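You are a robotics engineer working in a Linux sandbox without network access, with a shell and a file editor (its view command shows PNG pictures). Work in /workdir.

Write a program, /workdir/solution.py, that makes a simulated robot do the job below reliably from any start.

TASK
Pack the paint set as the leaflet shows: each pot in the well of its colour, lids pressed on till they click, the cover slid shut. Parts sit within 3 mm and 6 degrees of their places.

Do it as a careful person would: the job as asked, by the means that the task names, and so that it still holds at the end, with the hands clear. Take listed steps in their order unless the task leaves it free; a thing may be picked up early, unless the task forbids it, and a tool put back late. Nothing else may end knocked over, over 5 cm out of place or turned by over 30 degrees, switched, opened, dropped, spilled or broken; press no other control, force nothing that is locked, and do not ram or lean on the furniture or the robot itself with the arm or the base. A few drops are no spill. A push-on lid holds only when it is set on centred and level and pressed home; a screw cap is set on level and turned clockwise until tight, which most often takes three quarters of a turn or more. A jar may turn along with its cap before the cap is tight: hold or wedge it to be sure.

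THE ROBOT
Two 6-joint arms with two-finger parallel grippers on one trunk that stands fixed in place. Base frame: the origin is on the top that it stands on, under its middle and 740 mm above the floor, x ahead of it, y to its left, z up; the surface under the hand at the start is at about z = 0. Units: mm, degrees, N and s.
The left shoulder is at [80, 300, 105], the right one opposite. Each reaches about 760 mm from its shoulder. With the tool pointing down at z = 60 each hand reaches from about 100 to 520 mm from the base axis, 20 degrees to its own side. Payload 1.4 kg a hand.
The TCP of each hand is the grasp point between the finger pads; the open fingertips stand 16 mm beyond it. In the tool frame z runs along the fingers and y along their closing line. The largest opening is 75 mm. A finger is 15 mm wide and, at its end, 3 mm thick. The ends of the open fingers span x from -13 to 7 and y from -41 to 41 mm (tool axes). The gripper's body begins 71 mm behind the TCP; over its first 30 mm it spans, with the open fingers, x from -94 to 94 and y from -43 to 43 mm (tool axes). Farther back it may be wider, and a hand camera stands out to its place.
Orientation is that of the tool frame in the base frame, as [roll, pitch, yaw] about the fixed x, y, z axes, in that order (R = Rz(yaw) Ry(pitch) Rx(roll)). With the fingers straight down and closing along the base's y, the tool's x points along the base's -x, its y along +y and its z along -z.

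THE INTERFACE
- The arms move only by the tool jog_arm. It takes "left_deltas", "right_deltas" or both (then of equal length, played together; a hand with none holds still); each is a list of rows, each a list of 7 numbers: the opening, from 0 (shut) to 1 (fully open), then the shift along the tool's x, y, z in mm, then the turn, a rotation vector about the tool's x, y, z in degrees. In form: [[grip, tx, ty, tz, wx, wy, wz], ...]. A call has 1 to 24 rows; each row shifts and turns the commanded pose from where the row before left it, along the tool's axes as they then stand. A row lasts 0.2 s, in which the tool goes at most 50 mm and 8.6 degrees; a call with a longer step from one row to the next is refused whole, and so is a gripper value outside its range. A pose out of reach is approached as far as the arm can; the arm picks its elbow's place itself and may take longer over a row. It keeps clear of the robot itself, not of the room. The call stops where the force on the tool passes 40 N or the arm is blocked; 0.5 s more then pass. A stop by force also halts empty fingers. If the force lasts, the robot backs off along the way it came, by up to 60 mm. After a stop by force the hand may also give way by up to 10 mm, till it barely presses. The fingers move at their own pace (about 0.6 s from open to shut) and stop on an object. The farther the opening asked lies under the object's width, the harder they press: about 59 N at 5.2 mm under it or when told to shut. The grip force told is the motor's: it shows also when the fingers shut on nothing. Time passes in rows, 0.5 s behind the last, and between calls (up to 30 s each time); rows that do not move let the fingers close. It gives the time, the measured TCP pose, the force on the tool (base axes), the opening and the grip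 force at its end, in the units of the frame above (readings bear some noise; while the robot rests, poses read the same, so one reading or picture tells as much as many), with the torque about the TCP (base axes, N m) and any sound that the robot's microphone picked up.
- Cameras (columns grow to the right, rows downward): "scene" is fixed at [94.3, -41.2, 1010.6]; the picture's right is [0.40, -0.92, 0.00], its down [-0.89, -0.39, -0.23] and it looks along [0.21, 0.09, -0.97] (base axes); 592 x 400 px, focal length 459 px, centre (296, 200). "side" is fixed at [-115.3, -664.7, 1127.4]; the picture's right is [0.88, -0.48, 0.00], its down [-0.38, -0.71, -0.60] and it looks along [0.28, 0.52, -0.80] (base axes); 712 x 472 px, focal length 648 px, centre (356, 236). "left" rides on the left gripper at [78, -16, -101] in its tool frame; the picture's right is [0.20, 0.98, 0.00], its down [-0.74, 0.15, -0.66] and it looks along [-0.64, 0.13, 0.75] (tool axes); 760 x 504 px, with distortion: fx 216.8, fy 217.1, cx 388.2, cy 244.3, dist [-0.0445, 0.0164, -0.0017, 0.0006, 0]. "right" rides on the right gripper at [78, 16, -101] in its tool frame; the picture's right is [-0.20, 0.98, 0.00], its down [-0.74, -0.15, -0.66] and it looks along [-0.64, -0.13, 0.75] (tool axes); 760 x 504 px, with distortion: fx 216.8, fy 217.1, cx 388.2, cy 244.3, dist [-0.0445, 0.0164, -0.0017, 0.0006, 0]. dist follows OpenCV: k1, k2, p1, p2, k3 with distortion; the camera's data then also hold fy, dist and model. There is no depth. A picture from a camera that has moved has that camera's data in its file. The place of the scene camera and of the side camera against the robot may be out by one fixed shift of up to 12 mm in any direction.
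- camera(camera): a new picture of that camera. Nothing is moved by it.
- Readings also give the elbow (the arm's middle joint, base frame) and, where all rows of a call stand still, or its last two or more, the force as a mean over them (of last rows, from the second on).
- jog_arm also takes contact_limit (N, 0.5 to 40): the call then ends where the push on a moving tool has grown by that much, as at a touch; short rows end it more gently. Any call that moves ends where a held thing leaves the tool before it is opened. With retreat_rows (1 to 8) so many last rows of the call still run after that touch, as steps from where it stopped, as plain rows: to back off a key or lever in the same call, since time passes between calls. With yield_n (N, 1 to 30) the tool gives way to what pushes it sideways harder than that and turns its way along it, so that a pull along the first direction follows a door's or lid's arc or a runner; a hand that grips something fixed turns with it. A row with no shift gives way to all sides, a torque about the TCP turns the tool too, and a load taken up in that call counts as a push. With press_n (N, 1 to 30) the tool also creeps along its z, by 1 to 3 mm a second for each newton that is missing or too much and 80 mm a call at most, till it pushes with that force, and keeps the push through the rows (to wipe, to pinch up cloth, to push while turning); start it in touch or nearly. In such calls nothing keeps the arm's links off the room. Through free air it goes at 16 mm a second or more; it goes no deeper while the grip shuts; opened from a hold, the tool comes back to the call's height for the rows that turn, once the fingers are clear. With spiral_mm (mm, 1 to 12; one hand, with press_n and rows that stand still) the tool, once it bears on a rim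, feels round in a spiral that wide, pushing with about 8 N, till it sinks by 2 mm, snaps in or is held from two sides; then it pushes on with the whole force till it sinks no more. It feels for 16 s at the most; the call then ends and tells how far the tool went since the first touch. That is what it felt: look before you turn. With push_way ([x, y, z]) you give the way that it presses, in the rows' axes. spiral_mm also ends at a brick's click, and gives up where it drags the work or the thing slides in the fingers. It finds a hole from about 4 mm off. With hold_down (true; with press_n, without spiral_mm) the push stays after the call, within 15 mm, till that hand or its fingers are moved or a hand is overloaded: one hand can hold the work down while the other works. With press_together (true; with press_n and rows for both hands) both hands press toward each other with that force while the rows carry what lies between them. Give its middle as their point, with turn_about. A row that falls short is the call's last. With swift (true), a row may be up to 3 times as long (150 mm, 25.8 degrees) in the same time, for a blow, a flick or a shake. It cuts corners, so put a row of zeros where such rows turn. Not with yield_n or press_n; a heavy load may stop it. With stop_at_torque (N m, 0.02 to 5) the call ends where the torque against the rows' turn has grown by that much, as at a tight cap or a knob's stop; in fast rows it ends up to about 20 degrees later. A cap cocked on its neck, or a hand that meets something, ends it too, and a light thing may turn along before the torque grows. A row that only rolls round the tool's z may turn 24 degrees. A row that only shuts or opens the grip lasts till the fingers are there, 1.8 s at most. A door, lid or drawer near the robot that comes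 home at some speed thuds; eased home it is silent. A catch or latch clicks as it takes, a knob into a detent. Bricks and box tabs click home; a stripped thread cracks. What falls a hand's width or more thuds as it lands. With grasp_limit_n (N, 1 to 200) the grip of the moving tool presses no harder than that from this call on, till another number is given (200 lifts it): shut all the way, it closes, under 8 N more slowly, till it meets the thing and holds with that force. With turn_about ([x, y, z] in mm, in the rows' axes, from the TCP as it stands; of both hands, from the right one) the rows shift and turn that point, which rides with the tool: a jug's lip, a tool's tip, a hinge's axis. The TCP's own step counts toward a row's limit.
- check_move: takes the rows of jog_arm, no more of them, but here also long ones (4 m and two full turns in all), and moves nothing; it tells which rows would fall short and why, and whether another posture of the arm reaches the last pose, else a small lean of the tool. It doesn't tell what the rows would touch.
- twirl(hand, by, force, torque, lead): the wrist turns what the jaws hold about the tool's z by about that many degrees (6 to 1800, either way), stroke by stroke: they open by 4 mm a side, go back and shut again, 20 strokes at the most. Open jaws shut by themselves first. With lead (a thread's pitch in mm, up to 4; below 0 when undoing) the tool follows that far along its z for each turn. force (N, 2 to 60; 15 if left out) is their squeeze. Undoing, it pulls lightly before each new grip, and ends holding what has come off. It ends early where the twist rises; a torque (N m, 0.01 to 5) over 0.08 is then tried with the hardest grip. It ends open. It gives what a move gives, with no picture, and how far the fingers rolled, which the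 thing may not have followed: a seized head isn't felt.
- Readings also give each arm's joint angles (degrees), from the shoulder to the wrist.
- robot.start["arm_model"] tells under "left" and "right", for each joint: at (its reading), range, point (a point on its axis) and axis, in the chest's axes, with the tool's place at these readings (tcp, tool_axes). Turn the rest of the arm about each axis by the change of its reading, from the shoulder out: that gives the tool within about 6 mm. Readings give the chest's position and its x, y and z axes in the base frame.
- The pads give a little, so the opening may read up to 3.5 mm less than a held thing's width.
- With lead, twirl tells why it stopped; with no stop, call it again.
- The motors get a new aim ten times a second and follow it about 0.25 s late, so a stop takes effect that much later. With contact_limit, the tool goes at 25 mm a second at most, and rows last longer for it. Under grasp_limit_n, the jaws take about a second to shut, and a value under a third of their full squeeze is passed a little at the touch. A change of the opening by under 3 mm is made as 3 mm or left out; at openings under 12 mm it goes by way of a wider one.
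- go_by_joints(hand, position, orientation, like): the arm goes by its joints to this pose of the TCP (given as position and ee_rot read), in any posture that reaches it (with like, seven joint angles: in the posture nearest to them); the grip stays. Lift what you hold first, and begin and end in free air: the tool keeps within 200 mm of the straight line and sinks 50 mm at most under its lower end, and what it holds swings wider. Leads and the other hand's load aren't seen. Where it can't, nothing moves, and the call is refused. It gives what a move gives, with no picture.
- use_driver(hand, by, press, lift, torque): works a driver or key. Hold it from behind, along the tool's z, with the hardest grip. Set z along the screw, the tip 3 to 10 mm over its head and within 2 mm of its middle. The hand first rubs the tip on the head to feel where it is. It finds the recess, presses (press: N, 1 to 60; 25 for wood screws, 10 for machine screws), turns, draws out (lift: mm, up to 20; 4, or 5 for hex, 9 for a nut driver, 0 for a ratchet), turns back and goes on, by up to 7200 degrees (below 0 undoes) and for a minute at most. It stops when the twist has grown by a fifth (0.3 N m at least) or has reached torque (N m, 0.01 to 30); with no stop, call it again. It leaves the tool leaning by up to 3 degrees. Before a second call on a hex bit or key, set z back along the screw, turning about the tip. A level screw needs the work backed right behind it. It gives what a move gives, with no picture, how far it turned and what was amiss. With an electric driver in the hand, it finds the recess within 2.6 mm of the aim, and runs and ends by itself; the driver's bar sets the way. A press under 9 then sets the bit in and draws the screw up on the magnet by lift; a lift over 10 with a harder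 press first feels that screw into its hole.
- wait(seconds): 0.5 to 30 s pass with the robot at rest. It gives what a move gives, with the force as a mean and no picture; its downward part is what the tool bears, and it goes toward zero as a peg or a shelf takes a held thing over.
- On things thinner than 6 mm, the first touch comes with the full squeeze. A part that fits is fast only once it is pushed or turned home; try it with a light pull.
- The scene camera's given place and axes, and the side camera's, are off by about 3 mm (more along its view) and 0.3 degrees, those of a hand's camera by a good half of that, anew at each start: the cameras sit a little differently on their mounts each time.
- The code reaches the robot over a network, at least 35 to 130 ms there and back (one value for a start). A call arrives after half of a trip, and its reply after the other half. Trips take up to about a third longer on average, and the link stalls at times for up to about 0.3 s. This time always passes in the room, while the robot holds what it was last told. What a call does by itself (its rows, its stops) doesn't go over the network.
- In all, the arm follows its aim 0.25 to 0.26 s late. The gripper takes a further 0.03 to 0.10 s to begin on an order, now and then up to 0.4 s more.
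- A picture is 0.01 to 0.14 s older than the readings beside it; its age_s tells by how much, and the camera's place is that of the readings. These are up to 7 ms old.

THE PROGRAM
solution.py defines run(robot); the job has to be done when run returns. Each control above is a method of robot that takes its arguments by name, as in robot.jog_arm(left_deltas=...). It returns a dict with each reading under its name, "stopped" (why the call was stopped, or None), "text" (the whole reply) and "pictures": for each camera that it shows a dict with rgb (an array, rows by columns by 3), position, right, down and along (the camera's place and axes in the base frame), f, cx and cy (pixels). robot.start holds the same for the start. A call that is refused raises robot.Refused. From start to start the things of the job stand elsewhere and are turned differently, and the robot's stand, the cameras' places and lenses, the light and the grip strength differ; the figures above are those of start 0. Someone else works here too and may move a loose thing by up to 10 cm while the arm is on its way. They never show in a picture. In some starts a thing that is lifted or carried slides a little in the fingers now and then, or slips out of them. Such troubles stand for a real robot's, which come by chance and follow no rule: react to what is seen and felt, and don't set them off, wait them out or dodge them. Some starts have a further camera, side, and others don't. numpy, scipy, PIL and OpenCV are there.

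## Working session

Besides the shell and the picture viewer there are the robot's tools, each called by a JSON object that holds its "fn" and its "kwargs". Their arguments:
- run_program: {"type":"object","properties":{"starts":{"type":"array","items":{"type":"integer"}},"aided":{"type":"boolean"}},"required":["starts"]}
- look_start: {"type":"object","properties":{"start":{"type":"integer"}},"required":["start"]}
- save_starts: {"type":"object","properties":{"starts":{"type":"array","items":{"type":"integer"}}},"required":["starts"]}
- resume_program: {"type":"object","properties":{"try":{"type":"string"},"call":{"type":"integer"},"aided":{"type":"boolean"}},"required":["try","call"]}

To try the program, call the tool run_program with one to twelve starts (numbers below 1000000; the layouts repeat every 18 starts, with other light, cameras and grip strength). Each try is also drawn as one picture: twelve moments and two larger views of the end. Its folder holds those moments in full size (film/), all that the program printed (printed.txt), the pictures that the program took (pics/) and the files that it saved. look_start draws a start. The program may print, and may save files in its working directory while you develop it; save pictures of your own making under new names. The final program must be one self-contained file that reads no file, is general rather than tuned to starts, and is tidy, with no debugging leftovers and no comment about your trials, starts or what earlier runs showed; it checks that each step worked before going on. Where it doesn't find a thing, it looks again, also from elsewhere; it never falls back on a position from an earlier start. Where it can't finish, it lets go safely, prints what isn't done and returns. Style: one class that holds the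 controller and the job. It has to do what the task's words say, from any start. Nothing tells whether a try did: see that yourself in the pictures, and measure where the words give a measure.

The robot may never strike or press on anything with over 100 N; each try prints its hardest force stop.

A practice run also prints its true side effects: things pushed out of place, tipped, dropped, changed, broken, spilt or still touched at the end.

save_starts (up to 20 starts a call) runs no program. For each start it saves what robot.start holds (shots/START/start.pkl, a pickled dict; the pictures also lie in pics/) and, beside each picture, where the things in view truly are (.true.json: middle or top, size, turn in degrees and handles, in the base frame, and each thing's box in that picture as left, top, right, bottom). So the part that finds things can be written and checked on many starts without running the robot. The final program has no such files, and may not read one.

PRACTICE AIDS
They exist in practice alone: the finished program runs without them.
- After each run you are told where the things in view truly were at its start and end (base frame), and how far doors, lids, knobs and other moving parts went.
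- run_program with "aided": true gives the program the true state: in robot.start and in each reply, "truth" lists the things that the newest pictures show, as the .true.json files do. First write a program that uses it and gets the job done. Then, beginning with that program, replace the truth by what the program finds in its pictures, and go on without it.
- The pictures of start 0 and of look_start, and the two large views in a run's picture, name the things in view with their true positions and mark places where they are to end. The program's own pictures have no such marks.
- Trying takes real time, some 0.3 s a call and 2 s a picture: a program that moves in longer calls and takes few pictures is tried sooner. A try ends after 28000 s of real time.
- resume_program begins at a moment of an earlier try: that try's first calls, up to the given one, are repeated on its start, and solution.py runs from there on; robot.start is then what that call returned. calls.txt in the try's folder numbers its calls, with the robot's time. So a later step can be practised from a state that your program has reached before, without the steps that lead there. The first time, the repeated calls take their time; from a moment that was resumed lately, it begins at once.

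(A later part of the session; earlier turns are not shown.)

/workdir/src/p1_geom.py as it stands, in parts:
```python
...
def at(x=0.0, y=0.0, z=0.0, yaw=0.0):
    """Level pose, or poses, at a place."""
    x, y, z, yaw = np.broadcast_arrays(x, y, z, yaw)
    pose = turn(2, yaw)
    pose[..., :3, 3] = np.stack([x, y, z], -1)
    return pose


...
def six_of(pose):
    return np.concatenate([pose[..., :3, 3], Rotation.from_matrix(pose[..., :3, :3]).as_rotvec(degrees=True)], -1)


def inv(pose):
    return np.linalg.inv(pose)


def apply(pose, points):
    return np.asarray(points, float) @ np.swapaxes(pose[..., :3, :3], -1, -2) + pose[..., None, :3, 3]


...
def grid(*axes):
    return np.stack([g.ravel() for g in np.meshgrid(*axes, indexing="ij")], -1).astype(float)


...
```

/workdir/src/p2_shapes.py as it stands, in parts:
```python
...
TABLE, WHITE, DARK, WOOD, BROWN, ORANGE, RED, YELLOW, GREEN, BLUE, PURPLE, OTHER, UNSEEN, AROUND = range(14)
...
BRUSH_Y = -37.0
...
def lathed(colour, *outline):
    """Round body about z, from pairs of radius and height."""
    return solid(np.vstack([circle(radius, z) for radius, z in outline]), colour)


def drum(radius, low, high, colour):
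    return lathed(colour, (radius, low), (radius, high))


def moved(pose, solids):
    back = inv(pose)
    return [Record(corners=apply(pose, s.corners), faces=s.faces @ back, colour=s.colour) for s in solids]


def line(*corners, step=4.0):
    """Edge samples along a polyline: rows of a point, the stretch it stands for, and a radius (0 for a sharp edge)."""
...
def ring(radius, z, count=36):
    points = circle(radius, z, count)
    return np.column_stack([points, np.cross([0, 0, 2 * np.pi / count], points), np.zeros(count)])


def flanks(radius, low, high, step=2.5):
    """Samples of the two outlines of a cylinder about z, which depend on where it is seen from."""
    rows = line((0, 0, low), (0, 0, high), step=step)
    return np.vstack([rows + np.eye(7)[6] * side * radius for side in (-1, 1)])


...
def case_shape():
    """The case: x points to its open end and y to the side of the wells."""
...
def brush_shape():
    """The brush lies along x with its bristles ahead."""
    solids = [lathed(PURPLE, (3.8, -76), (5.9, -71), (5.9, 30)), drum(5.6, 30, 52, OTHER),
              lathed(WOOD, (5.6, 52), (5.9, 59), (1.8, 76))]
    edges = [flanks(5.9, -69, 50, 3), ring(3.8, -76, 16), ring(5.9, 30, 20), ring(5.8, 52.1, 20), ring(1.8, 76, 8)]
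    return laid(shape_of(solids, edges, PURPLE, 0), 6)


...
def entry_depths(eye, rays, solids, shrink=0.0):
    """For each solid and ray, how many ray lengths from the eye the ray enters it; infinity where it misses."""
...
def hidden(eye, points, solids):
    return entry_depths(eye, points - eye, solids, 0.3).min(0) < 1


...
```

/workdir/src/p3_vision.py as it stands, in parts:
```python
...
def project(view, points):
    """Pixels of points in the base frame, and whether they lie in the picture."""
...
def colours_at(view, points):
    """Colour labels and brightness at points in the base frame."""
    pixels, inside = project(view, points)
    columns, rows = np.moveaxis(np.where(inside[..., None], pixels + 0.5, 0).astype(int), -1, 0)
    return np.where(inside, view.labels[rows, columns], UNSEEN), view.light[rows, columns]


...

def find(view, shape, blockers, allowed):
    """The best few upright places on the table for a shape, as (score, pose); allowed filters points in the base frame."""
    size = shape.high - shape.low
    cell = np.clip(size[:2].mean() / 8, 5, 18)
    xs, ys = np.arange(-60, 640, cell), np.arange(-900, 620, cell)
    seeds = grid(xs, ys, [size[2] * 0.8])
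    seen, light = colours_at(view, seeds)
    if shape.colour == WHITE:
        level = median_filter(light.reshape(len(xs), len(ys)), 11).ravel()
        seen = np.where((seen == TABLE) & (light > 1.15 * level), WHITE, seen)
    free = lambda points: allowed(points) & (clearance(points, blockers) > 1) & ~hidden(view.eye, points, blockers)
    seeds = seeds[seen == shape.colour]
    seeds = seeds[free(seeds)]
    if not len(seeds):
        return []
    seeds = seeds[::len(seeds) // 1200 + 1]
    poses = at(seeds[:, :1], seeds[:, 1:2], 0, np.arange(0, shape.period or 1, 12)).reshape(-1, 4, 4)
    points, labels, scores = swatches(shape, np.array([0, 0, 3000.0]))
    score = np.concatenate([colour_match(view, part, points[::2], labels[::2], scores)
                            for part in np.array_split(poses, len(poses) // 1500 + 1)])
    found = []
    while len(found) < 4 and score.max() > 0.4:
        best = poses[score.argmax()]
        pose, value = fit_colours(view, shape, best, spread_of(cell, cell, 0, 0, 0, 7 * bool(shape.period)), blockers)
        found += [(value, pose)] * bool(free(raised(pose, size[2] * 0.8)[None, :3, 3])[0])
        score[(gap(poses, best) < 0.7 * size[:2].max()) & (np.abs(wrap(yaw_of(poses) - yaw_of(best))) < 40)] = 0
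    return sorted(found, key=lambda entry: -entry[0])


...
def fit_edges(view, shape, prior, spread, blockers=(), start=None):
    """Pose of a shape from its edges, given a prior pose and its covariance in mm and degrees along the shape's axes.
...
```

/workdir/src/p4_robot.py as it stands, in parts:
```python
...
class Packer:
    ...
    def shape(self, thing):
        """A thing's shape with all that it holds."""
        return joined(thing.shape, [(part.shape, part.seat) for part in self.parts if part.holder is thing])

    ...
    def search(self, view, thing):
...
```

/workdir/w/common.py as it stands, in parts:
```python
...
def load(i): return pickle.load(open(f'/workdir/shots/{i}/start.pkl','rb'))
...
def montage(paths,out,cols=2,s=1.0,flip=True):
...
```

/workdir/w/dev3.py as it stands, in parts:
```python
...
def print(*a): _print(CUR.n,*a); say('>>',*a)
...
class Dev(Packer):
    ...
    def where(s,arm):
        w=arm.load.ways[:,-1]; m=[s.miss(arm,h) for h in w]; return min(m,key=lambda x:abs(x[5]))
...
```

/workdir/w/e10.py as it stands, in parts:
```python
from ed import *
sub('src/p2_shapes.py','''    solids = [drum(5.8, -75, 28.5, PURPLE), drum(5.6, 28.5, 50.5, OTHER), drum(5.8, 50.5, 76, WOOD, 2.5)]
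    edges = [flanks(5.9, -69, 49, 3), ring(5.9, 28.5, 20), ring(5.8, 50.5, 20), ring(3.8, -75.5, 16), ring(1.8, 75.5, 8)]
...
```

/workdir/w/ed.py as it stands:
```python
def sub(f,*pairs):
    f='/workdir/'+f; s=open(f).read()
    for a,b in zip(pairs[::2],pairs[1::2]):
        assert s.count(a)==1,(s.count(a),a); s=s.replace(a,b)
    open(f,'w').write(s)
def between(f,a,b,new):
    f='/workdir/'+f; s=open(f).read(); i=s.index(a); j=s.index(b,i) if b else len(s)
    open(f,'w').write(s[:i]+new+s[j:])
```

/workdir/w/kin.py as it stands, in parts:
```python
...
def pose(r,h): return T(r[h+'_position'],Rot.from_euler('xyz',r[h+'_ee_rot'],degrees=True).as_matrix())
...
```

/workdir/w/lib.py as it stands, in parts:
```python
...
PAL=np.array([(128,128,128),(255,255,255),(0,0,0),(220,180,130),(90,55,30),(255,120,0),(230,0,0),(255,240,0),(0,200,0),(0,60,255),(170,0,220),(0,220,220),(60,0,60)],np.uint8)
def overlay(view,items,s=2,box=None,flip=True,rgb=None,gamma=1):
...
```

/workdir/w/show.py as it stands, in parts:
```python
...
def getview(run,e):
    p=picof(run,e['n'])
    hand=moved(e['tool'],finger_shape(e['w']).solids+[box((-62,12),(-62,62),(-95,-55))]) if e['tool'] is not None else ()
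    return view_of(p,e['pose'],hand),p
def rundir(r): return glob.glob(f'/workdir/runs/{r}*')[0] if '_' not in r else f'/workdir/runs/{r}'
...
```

View /workdir/w/m.png

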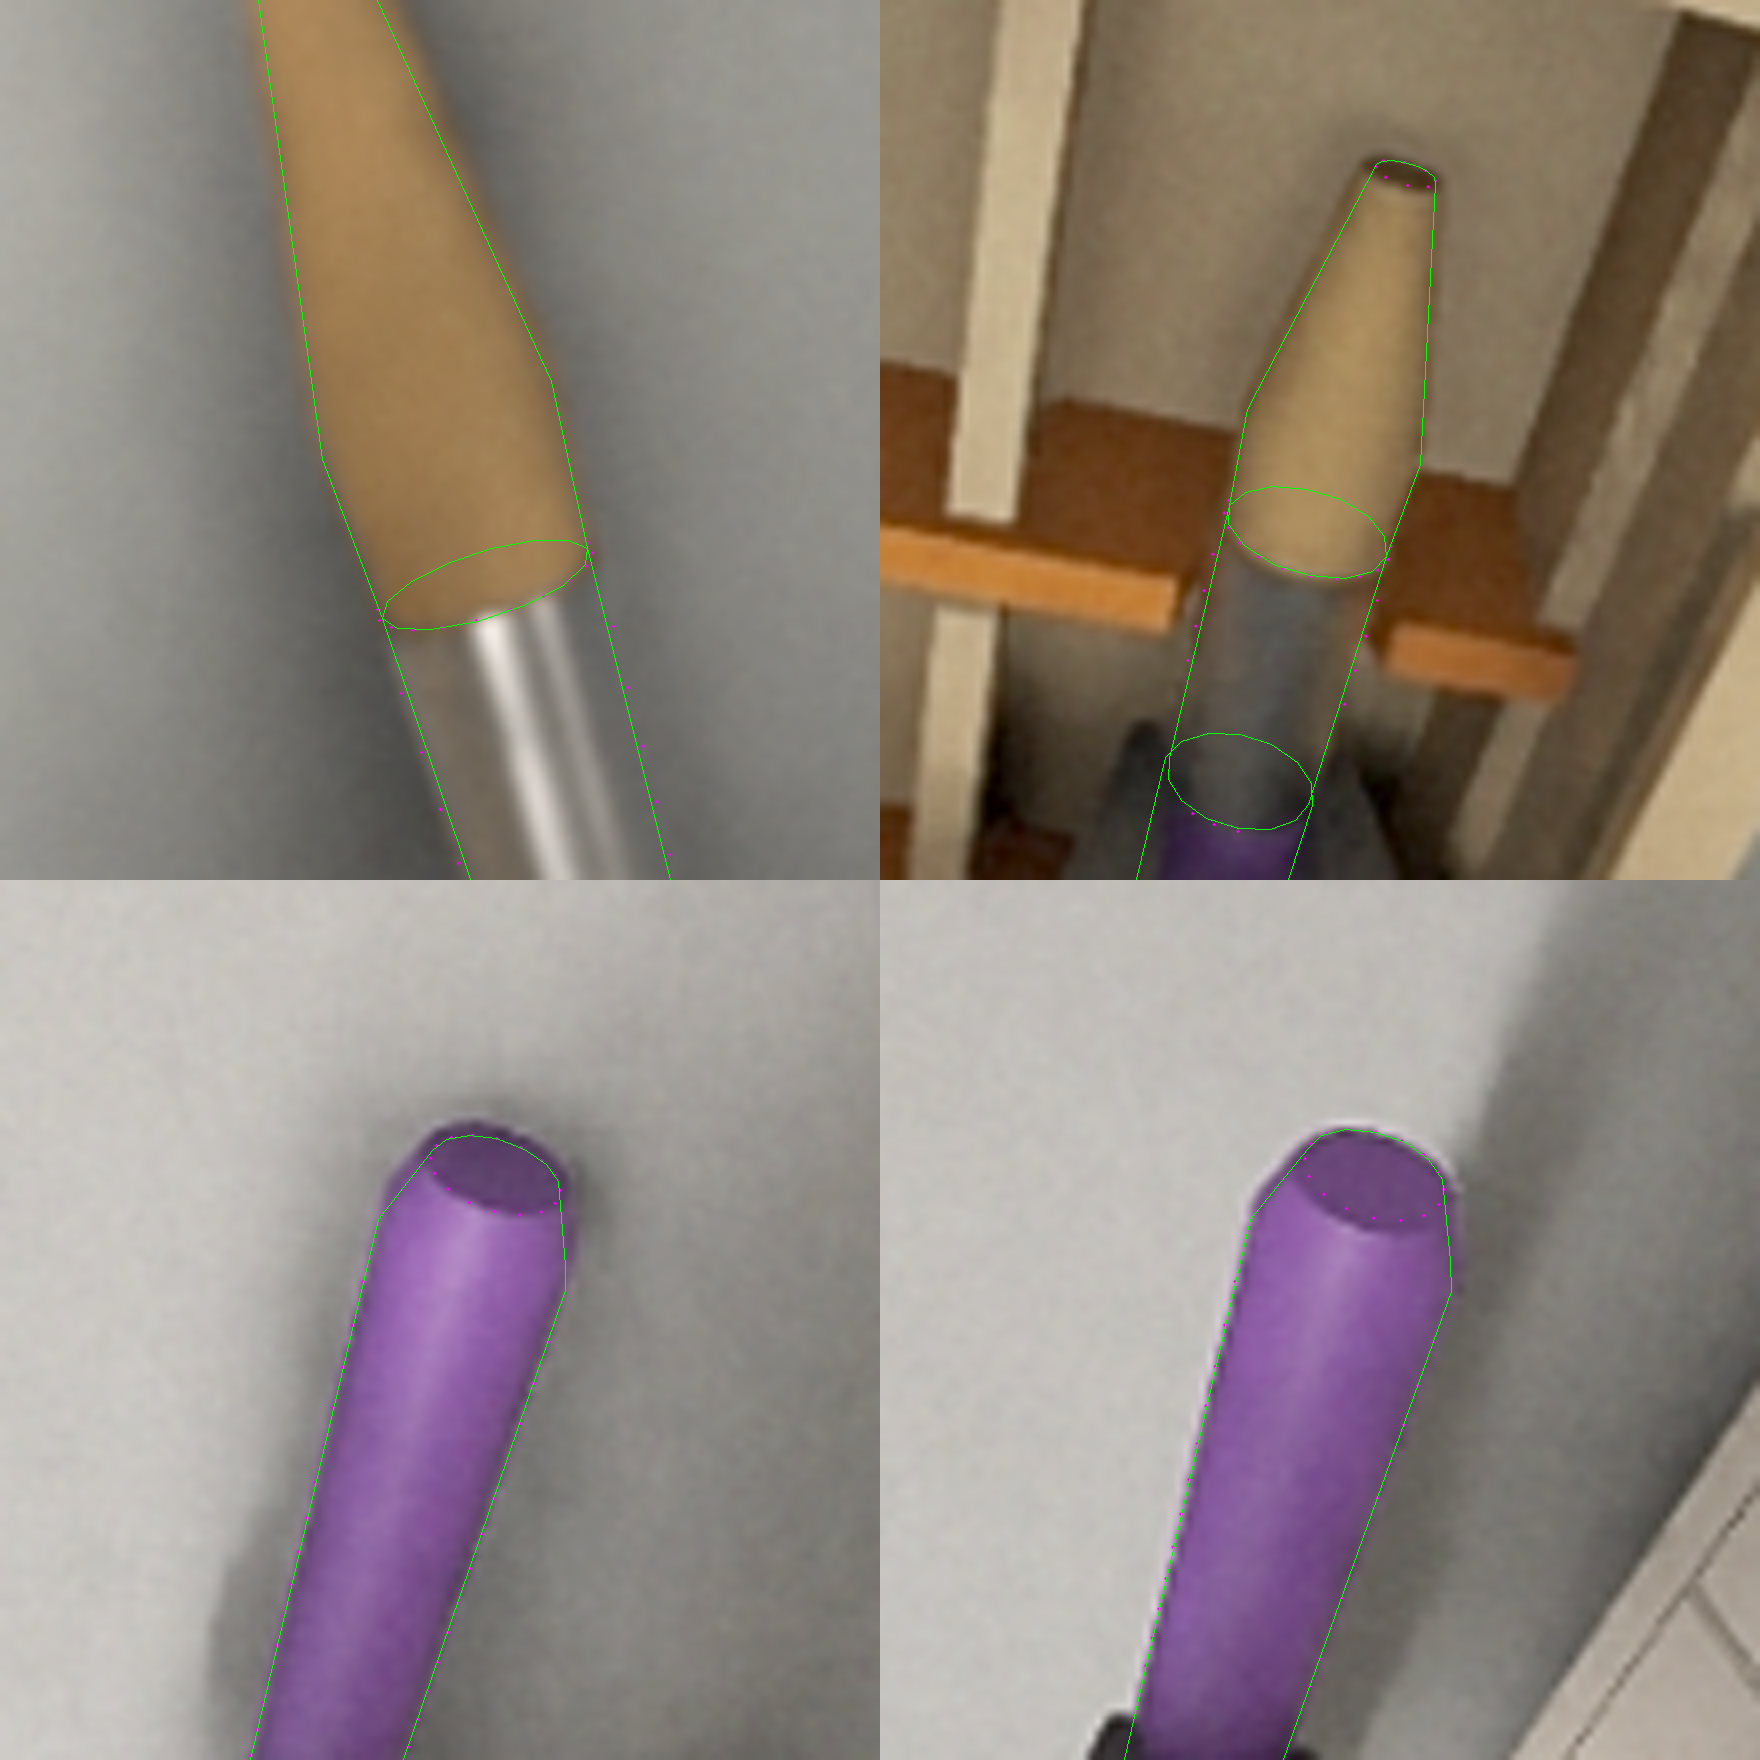

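```bash
cd /workdir/w; cat > e11.py <<'EOF'
from ed import *
sub('src/p2_shapes.py','''    solids = [lathed(PURPLE, (3.8, -76), (5.9, -71), (5.9, 30)), drum(5.6, 30, 52, OTHER),
              lathed(WOOD, (5.6, 52), (5.9, 59), (1.8, 76))]
    edges = [flanks(5.9, -69, 50, 3), ring(3.8, -76, 16), ring(5.9, 30, 20), ring(5.8, 52.1, 20), ring(1.8, 76, 8)]
''','''    solids = [lathed(PURPLE, (4.2, -76), (6, -73), (6, 30)), drum(5.7, 30, 52, OTHER),
              lathed(WOOD, (5.7, 52), (6, 60), (2.2, 76))]
    edges = [flanks(6, -72, 50, 3), ring(4.2, -76, 20), ring(6, 30, 20), ring(5.8, 52.1, 20), ring(2.2, 76, 10)]
''')
sub('src/p3_vision.py','''def find(view, shape''','''def slip_along(view, shape, pose, blockers):
    """How far a rod lies along its x from a pose, going by where its colour begins and ends on its middle line."""
    eye = apply(inv(pose), [view.eye])[0]
    rays = grid(np.arange(shape.low[0] - 24, shape.high[0], 0.25), [0], [shape.high[2] / 2]) - eye
    depths = entry_depths(eye, rays, shape.solids)
    expected = np.isfinite(depths[0]) & (depths.argmin(0) == 0)
    points = apply(pose, eye + rays * np.minimum(depths.min(0), 1)[:, None])
    seen = colours_at(view, points)[0]
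    known = (seen != UNSEEN) & ~hidden(view.eye, points, blockers)
    weights = known * np.where(seen == DARK, 0.3, 1) / np.sum(rays ** 2, axis=1)
    steps = np.arange(-48, 49)
    wrong = [weights @ (np.roll(expected, step) != (seen == shape.colour)) for step in steps]
    return 0.25 * steps[np.argmin(wrong + np.abs(steps) / 6e4)]


def find(view, shape''')
EOF
python e11.py
cat > br8.py <<'EOF'
from show import *
import re
B=brush_shape()
for run in sorted(sum([glob.glob(f'/workdir/runs/{a}*') for a in sys.argv[1:]],[])):
    L=pickle.load(open(run+'/log.pkl','rb'))['log']; txt=open(run+'/dev.txt').read()
    m=re.search(r'(\d+) # mark lid of the red',txt)
    if not m: continue
    n0=int(re.findall(r'(\d+) == brush',txt)[-1]); n1=int(m[1]); m=re.search(r'(\d+) # mark cover',txt); n2=int(m[1]) if m else 9999
    out=[]
    for n in sorted({e['n'] for e in L if n0<e['n']<=n1}):
        es=[e for e in L if e['n']==n and e['shape'].colour==PURPLE and e['tool'] is not None]
        if not es: continue
        e=max(zip(es,(0,8,21,30) if len(es)==4 else (0,0,0)),key=lambda x:x[0]['fit'].score-x[1])[0]
        v,p=getview(run,e); d=slip_along(v,B,e['fit'].pose,e['blockers'])
        f=fit_edges(v,B,e['fit'].pose@at(d),e['spread'],e['blockers']); 
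        out.append('%s %4.1f>%4.1f'%('h' if len(es)==4 else 's',d,(inv(e['fit'].pose)@f.pose)[0,3]))
        cs=[c for c in L if c['n']==n and len(c['shape'].solids)>30]
        if cs: last=six_of(inv(max(cs,key=lambda c:c['fit'].score)['fit'].pose@at(0,BRUSH_Y,23))@f.pose)
    xs=[]
    for n in sorted({e['n'] for e in L if n1<e['n']<=n2 and len(e['shape'].solids)>30}):
        e=max([e for e in L if e['n']==n and len(e['shape'].solids)>30],key=lambda e:e['fit'].score); v,p=getview(run,e)
        xs.append(slip_along(v,B,e['fit'].pose@at(0,BRUSH_Y,23),list(e['blockers'])+moved(e['fit'].pose,case_shape().solids)))
    print(run.split('start')[-1],re.findall(r'== brush (\w)\w+ lean (\S+) hold (\d)',txt)[-1],' '.join(out),'| last',last[[0,2]].round(1),'| case %.1f'%np.median(xs),'(%.1f..%.1f)'%(min(xs),max(xs)),flush=True)
EOF
python br8.py 040 038 037
```

```text
100 ('r', '6', '1') s -1.5>-2.3 s -1.8>-2.2 h -1.5>-1.8 h -1.8>-1.7 h -1.8>-1.7 h -1.8>-1.7 | last [-0.4 -0.6] | case 0.0 (-0.8..0.5)
101 ('r', '0', '3') s -0.5>-1.7 s -1.0>-2.7 h -1.2>-2.1 h -2.0>-2.3 h -5.2>-4.3 h -2.0>-2.1 | last [-2.5 -0.1] | case -3.0 (-3.0..-2.0)
105 ('l', '6', '3') s  0.0>-2.3 s -1.2>-1.8 h  0.0>-0.8 h  0.0>-0.8 h  0.0>-0.7 h  0.0>-0.8 | last [-0.7  0.1] | case -0.2 (-0.5..0.0)
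108 ('l', '18', '2') s -1.0> 0.7 s -1.8> 0.2 h -1.2>-0.7 h -3.0>-1.7 h -2.8>-1.6 h  0.0>-0.3 | last [-0.7 -0.5] | case -0.1 (-0.8..1.8)
125 ('r', '6', '1') s -1.0>-2.1 s -1.8>-1.8 h -1.8>-1.6 h -1.8>-1.6 h -2.0>-1.6 h -1.8>-1.6 | last [-1.  -0.4] | case -0.8 (-1.5..-0.2)
94 ('r', '12', '3') s -1.8>-3.2 s -1.5>-0.6 h  0.0>-0.1 h  0.0>-0.6 h  0.0>-0.7 h  0.0>-0.8 | last [-0.9 -0.8] | case -0.5 (-1.2..0.5)
95 ('r', '12', '3') s -2.2>-0.7 s -1.8>-0.8 h  0.0>-0.2 h  0.0>-0.2 h  0.0>-0.4 h  0.0>-0.3 | last [-0.1 -0.6] | case 0.8 (-1.0..1.2)
96 ('r', '0', '0') s  0.0> 0.7 s  0.8> 0.8 h  0.5> 0.6 h  0.8> 0.6 h  1.8> 0.6 h  1.8> 0.7 | last [ 1.  -1.3] | case 1.0 (0.0..1.5)
97 ('r', '6', '2') s  0.0> 0.4 s -1.8>-0.3 h  0.0>-0.1 h  0.0>-0.4 h  0.0>-0.4 h  0.0>-0.2 | last [-0.4 -0.5] | case -0.5 (-0.8..1.0)
98 ('r', '0', '1') s -1.8>-1.6 s -1.2>-1.6 h -1.8>-1.6 h -2.0>-1.6 h -2.0>-1.6 h -2.0>-1.6 | last [-1.  -0.2] | case -0.5 (-2.0..0.5)
99 ('l', '12', '0') s  3.0> 3.7 s  3.2> 4.4 h  0.8> 2.2 h  0.2> 0.7 h  3.8> 4.5 h  5.0> 4.9 | last [4.9 1. ] | case 1.6 (0.0..2.2)
109 ('r', '6', '2') s  0.0> 0.6 s  0.5> 0.5 h -0.2>-0.3 h  0.0>-0.6 h  0.0>-0.9 h  0.0>-0.3 | last [ 1.  -0.4] | case 0.8 (0.2..1.8)
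110 ('r', '12', '1') s -2.2>-2.3 s -1.8>-1.7 h -2.0>-1.6 h -1.5>-2.2 h -1.2>-1.7 h -1.5>-1.7 | last [-3.  -0.2] | case -2.8 (-3.2..0.0)
111 ('r', '24', '3') s -1.2> 0.6 s -2.2> 0.2 h  0.0> 0.7 h  0.0> 0.6 h  0.0> 0.4 h  0.0>-0.7 | last [-0.4 -1.7] | case 2.0 (0.0..3.0)
112 ('l', '0', '2') s  0.0> 0.4 s  0.5> 0.2 h  0.5> 0.3 h  0.5> 0.3 h  0.5> 0.3 h  0.5> 0.3 | last [-1.1 -0.6] | case -0.8 (-1.0..-0.2)
113 ('r', '12', '3') s -2.5>-0.8 s -1.8>-0.7 h  0.0>-0.3 h  0.0>-0.4 h  0.0>-0.6 h  0.0>-0.8 | last [-0.1 -0.6] | case 0.2 (0.0..2.2)
114 ('r', '6', '2') s  0.0> 0.5 s  0.2> 0.5 h  0.5> 0.5 h  0.5> 0.4 h  0.5> 0.5 h  0.5> 0.4 | last [ 0.2 -0.3] | case -0.8 (-2.2..-0.2)
115 ('r', '6', '2') s  0.0> 0.4 s -1.2>-0.3 h  0.0>-0.4 h  0.0>-0.0 h  0.0>-0.1 h  0.0>-0.6 | last [-1.2 -0.1] | case -1.4 (-1.8..0.0)
116 ('r', '0', '3') s -0.8>-2.1 s -1.5>-2.4 h -1.5>-1.8 h  0.0>-1.6 h  0.0>-1.6 h  0.0>-1.6 | last [-0.8 -0.1] | case -0.5 (-1.0..0.2)
117 ('l', '12', '0') s  1.0> 1.1 s  0.5> 1.3 h  0.5> 0.8 h  0.5> 0.7 h  3.0> 2.9 h  4.5> 2.6 | last [ 1.4 -0.6] | case -0.8 (-0.8..0.5)
118 ('r', '6', '1') s -1.8>-2.1 s -1.5>-2.0 h -1.8>-1.7 h -1.5>-1.7 h -1.5>-1.7 h -1.8>-1.5 | last [-0.6 -0.6] | case -0.2 (-1.5..0.0)
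124 ('l', '12', '0') s  1.0> 1.1 s  0.8> 1.1 h  0.5> 1.0 h  1.0> 0.6 h  3.5> 4.2 h  4.5> 4.5 | last [4.2 0.9] | case 1.5 (0.8..1.8)
120 ('l', '18', '0') s  3.2> 1.5 s  4.0> 5.4 h  4.8> 5.3 h  5.0> 5.0 h  8.2>10.2 h 10.0>10.8 | last [9.2 0.9] | case 7.0 (0.0..8.0)
121 ('r', '6', '3') s -1.5>-1.6 s -1.2>-2.0 h -1.8>-1.3 h -1.5>-1.4 h -1.5>-1.4 h  0.0>-1.3 | last [-2.2 -0.1] | case -1.5 (-1.8..-0.8)
122 ('r', '0', '1') s  0.0>-1.5 s -1.8>-1.7 h -2.0>-1.5 h -2.0>-1.6 h -2.0>-1.6 h -2.0>-1.6 | last [-0.9  0. ] | case -0.6 (-1.2..1.5)
123 ('l', '6', '3') s -1.5>-2.1 s -0.8>-3.2 h -1.2>-4.0 h -0.8>-2.3 h -0.5>-2.3 h -0.2>-2.2 | last [-3.3 -0.3] | case -3.4 (-4.0..-3.0)
126 ('l', '18', '2') s -1.0> 1.0 s -1.5> 0.2 h -1.0>-0.6 h -4.0>-2.6 h -3.5>-2.0 h  0.0>-0.3 | last [-0.3 -1.4] | case 0.0 (-1.5..0.5)
127 ('r', '6', '0') s  0.0> 1.2 s  0.5> 1.3 h  0.5> 0.8 h  1.0> 0.8 h  2.0> 0.8 h  2.2> 0.8 | last [1.3 0. ] | case 1.6 (1.0..2.2)
128 ('r', '6', '3') s -1.5>-1.7 s -2.5>-2.1 h  0.0>-1.4 h -1.0>-1.6 h -1.8>-1.5 h -1.0>-1.5 | last [-1.6 -0.6] | case -1.5 (-1.8..-0.5)
129 ('r', '24', '3') s -2.0>-0.3 s -2.2>-1.5 h  0.0> 0.0 h  0.0> 0.2 h  0.0> 0.3 h  0.0>-0.0 | last [ 2.  -0.2] | case 2.1 (0.0..4.5)
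130 ('l', '0', '2') s  0.0> 0.2 s -1.2>-0.4 h  0.0>-0.7 h -0.8>-1.0 h  0.0>-0.5 h  0.0>-0.7 | last [-0.5 -0.8] | case -0.8 (-1.0..0.5)
131 ('r', '12', '3') s -1.5>-0.6 s -2.0>-1.2 h  0.0>-0.7 h  0.0>-0.9 h  0.0>-1.1 h  0.0>-1.2 | last [-1.4 -0.2] | case -1.2 (-2.0..-0.5)
132 ('r', '6', '2') s  0.0> 0.4 s  0.5> 0.4 h -0.2>-0.5 h -1.0>-0.6 h -0.2>-0.6 h  0.0>-0.3 | last [-0.6 -0.6] | case -0.8 (-1.0..1.2)
133 ('r', '0', '2') s  0.0> 0.2 s -1.8>-0.2 h  0.0>-0.3 h  0.0>-0.7 h  0.0>-0.6 h  0.0>-0.5 | last [-1.5 -0.4] | case -1.5 (-2.0..0.0)
```

```bash
cd /workdir/w; cat > br9.py <<'EOF'
from show import *
import re
B=brush_shape(); ims=[]
for r in sys.argv[1:]:
    run=rundir(r); L=pickle.load(open(run+'/log.pkl','rb'))['log']; txt=open(run+'/dev.txt').read()
    n1=int(re.search(r'(\d+) # mark lid of the red',txt)[1])
    for n in sorted({e['n'] for e in L if e['n']<=n1 and e['shape'].colour==PURPLE})[-2:]:
        es=[e for e in L if e['n']==n and e['shape'].colour==PURPLE]; e=es[0]; v,p=getview(run,e)
        c=project(v,apply(e['fit'].pose,[(-72,0,6)]))[0][0].astype(int); b=(c[0]-30,c[1]-30,c[0]+30,c[1]+30)
        ims.append(overlay(v,[(B,e['fit'].pose,e['blockers'])],7,b,flip=False,rgb=p['rgb'],gamma=.6))
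        ims.append(cv2.resize(PAL[v.labels[b[1]:b[3],b[0]:b[2]]],None,fx=7,fy=7,interpolation=cv2.INTER_NEAREST))
montage(ims,'m.png',4,1,False)
EOF
python br9.py 040_start120 038_start124 038_start117 037_start99
```

```text
(no output)
```

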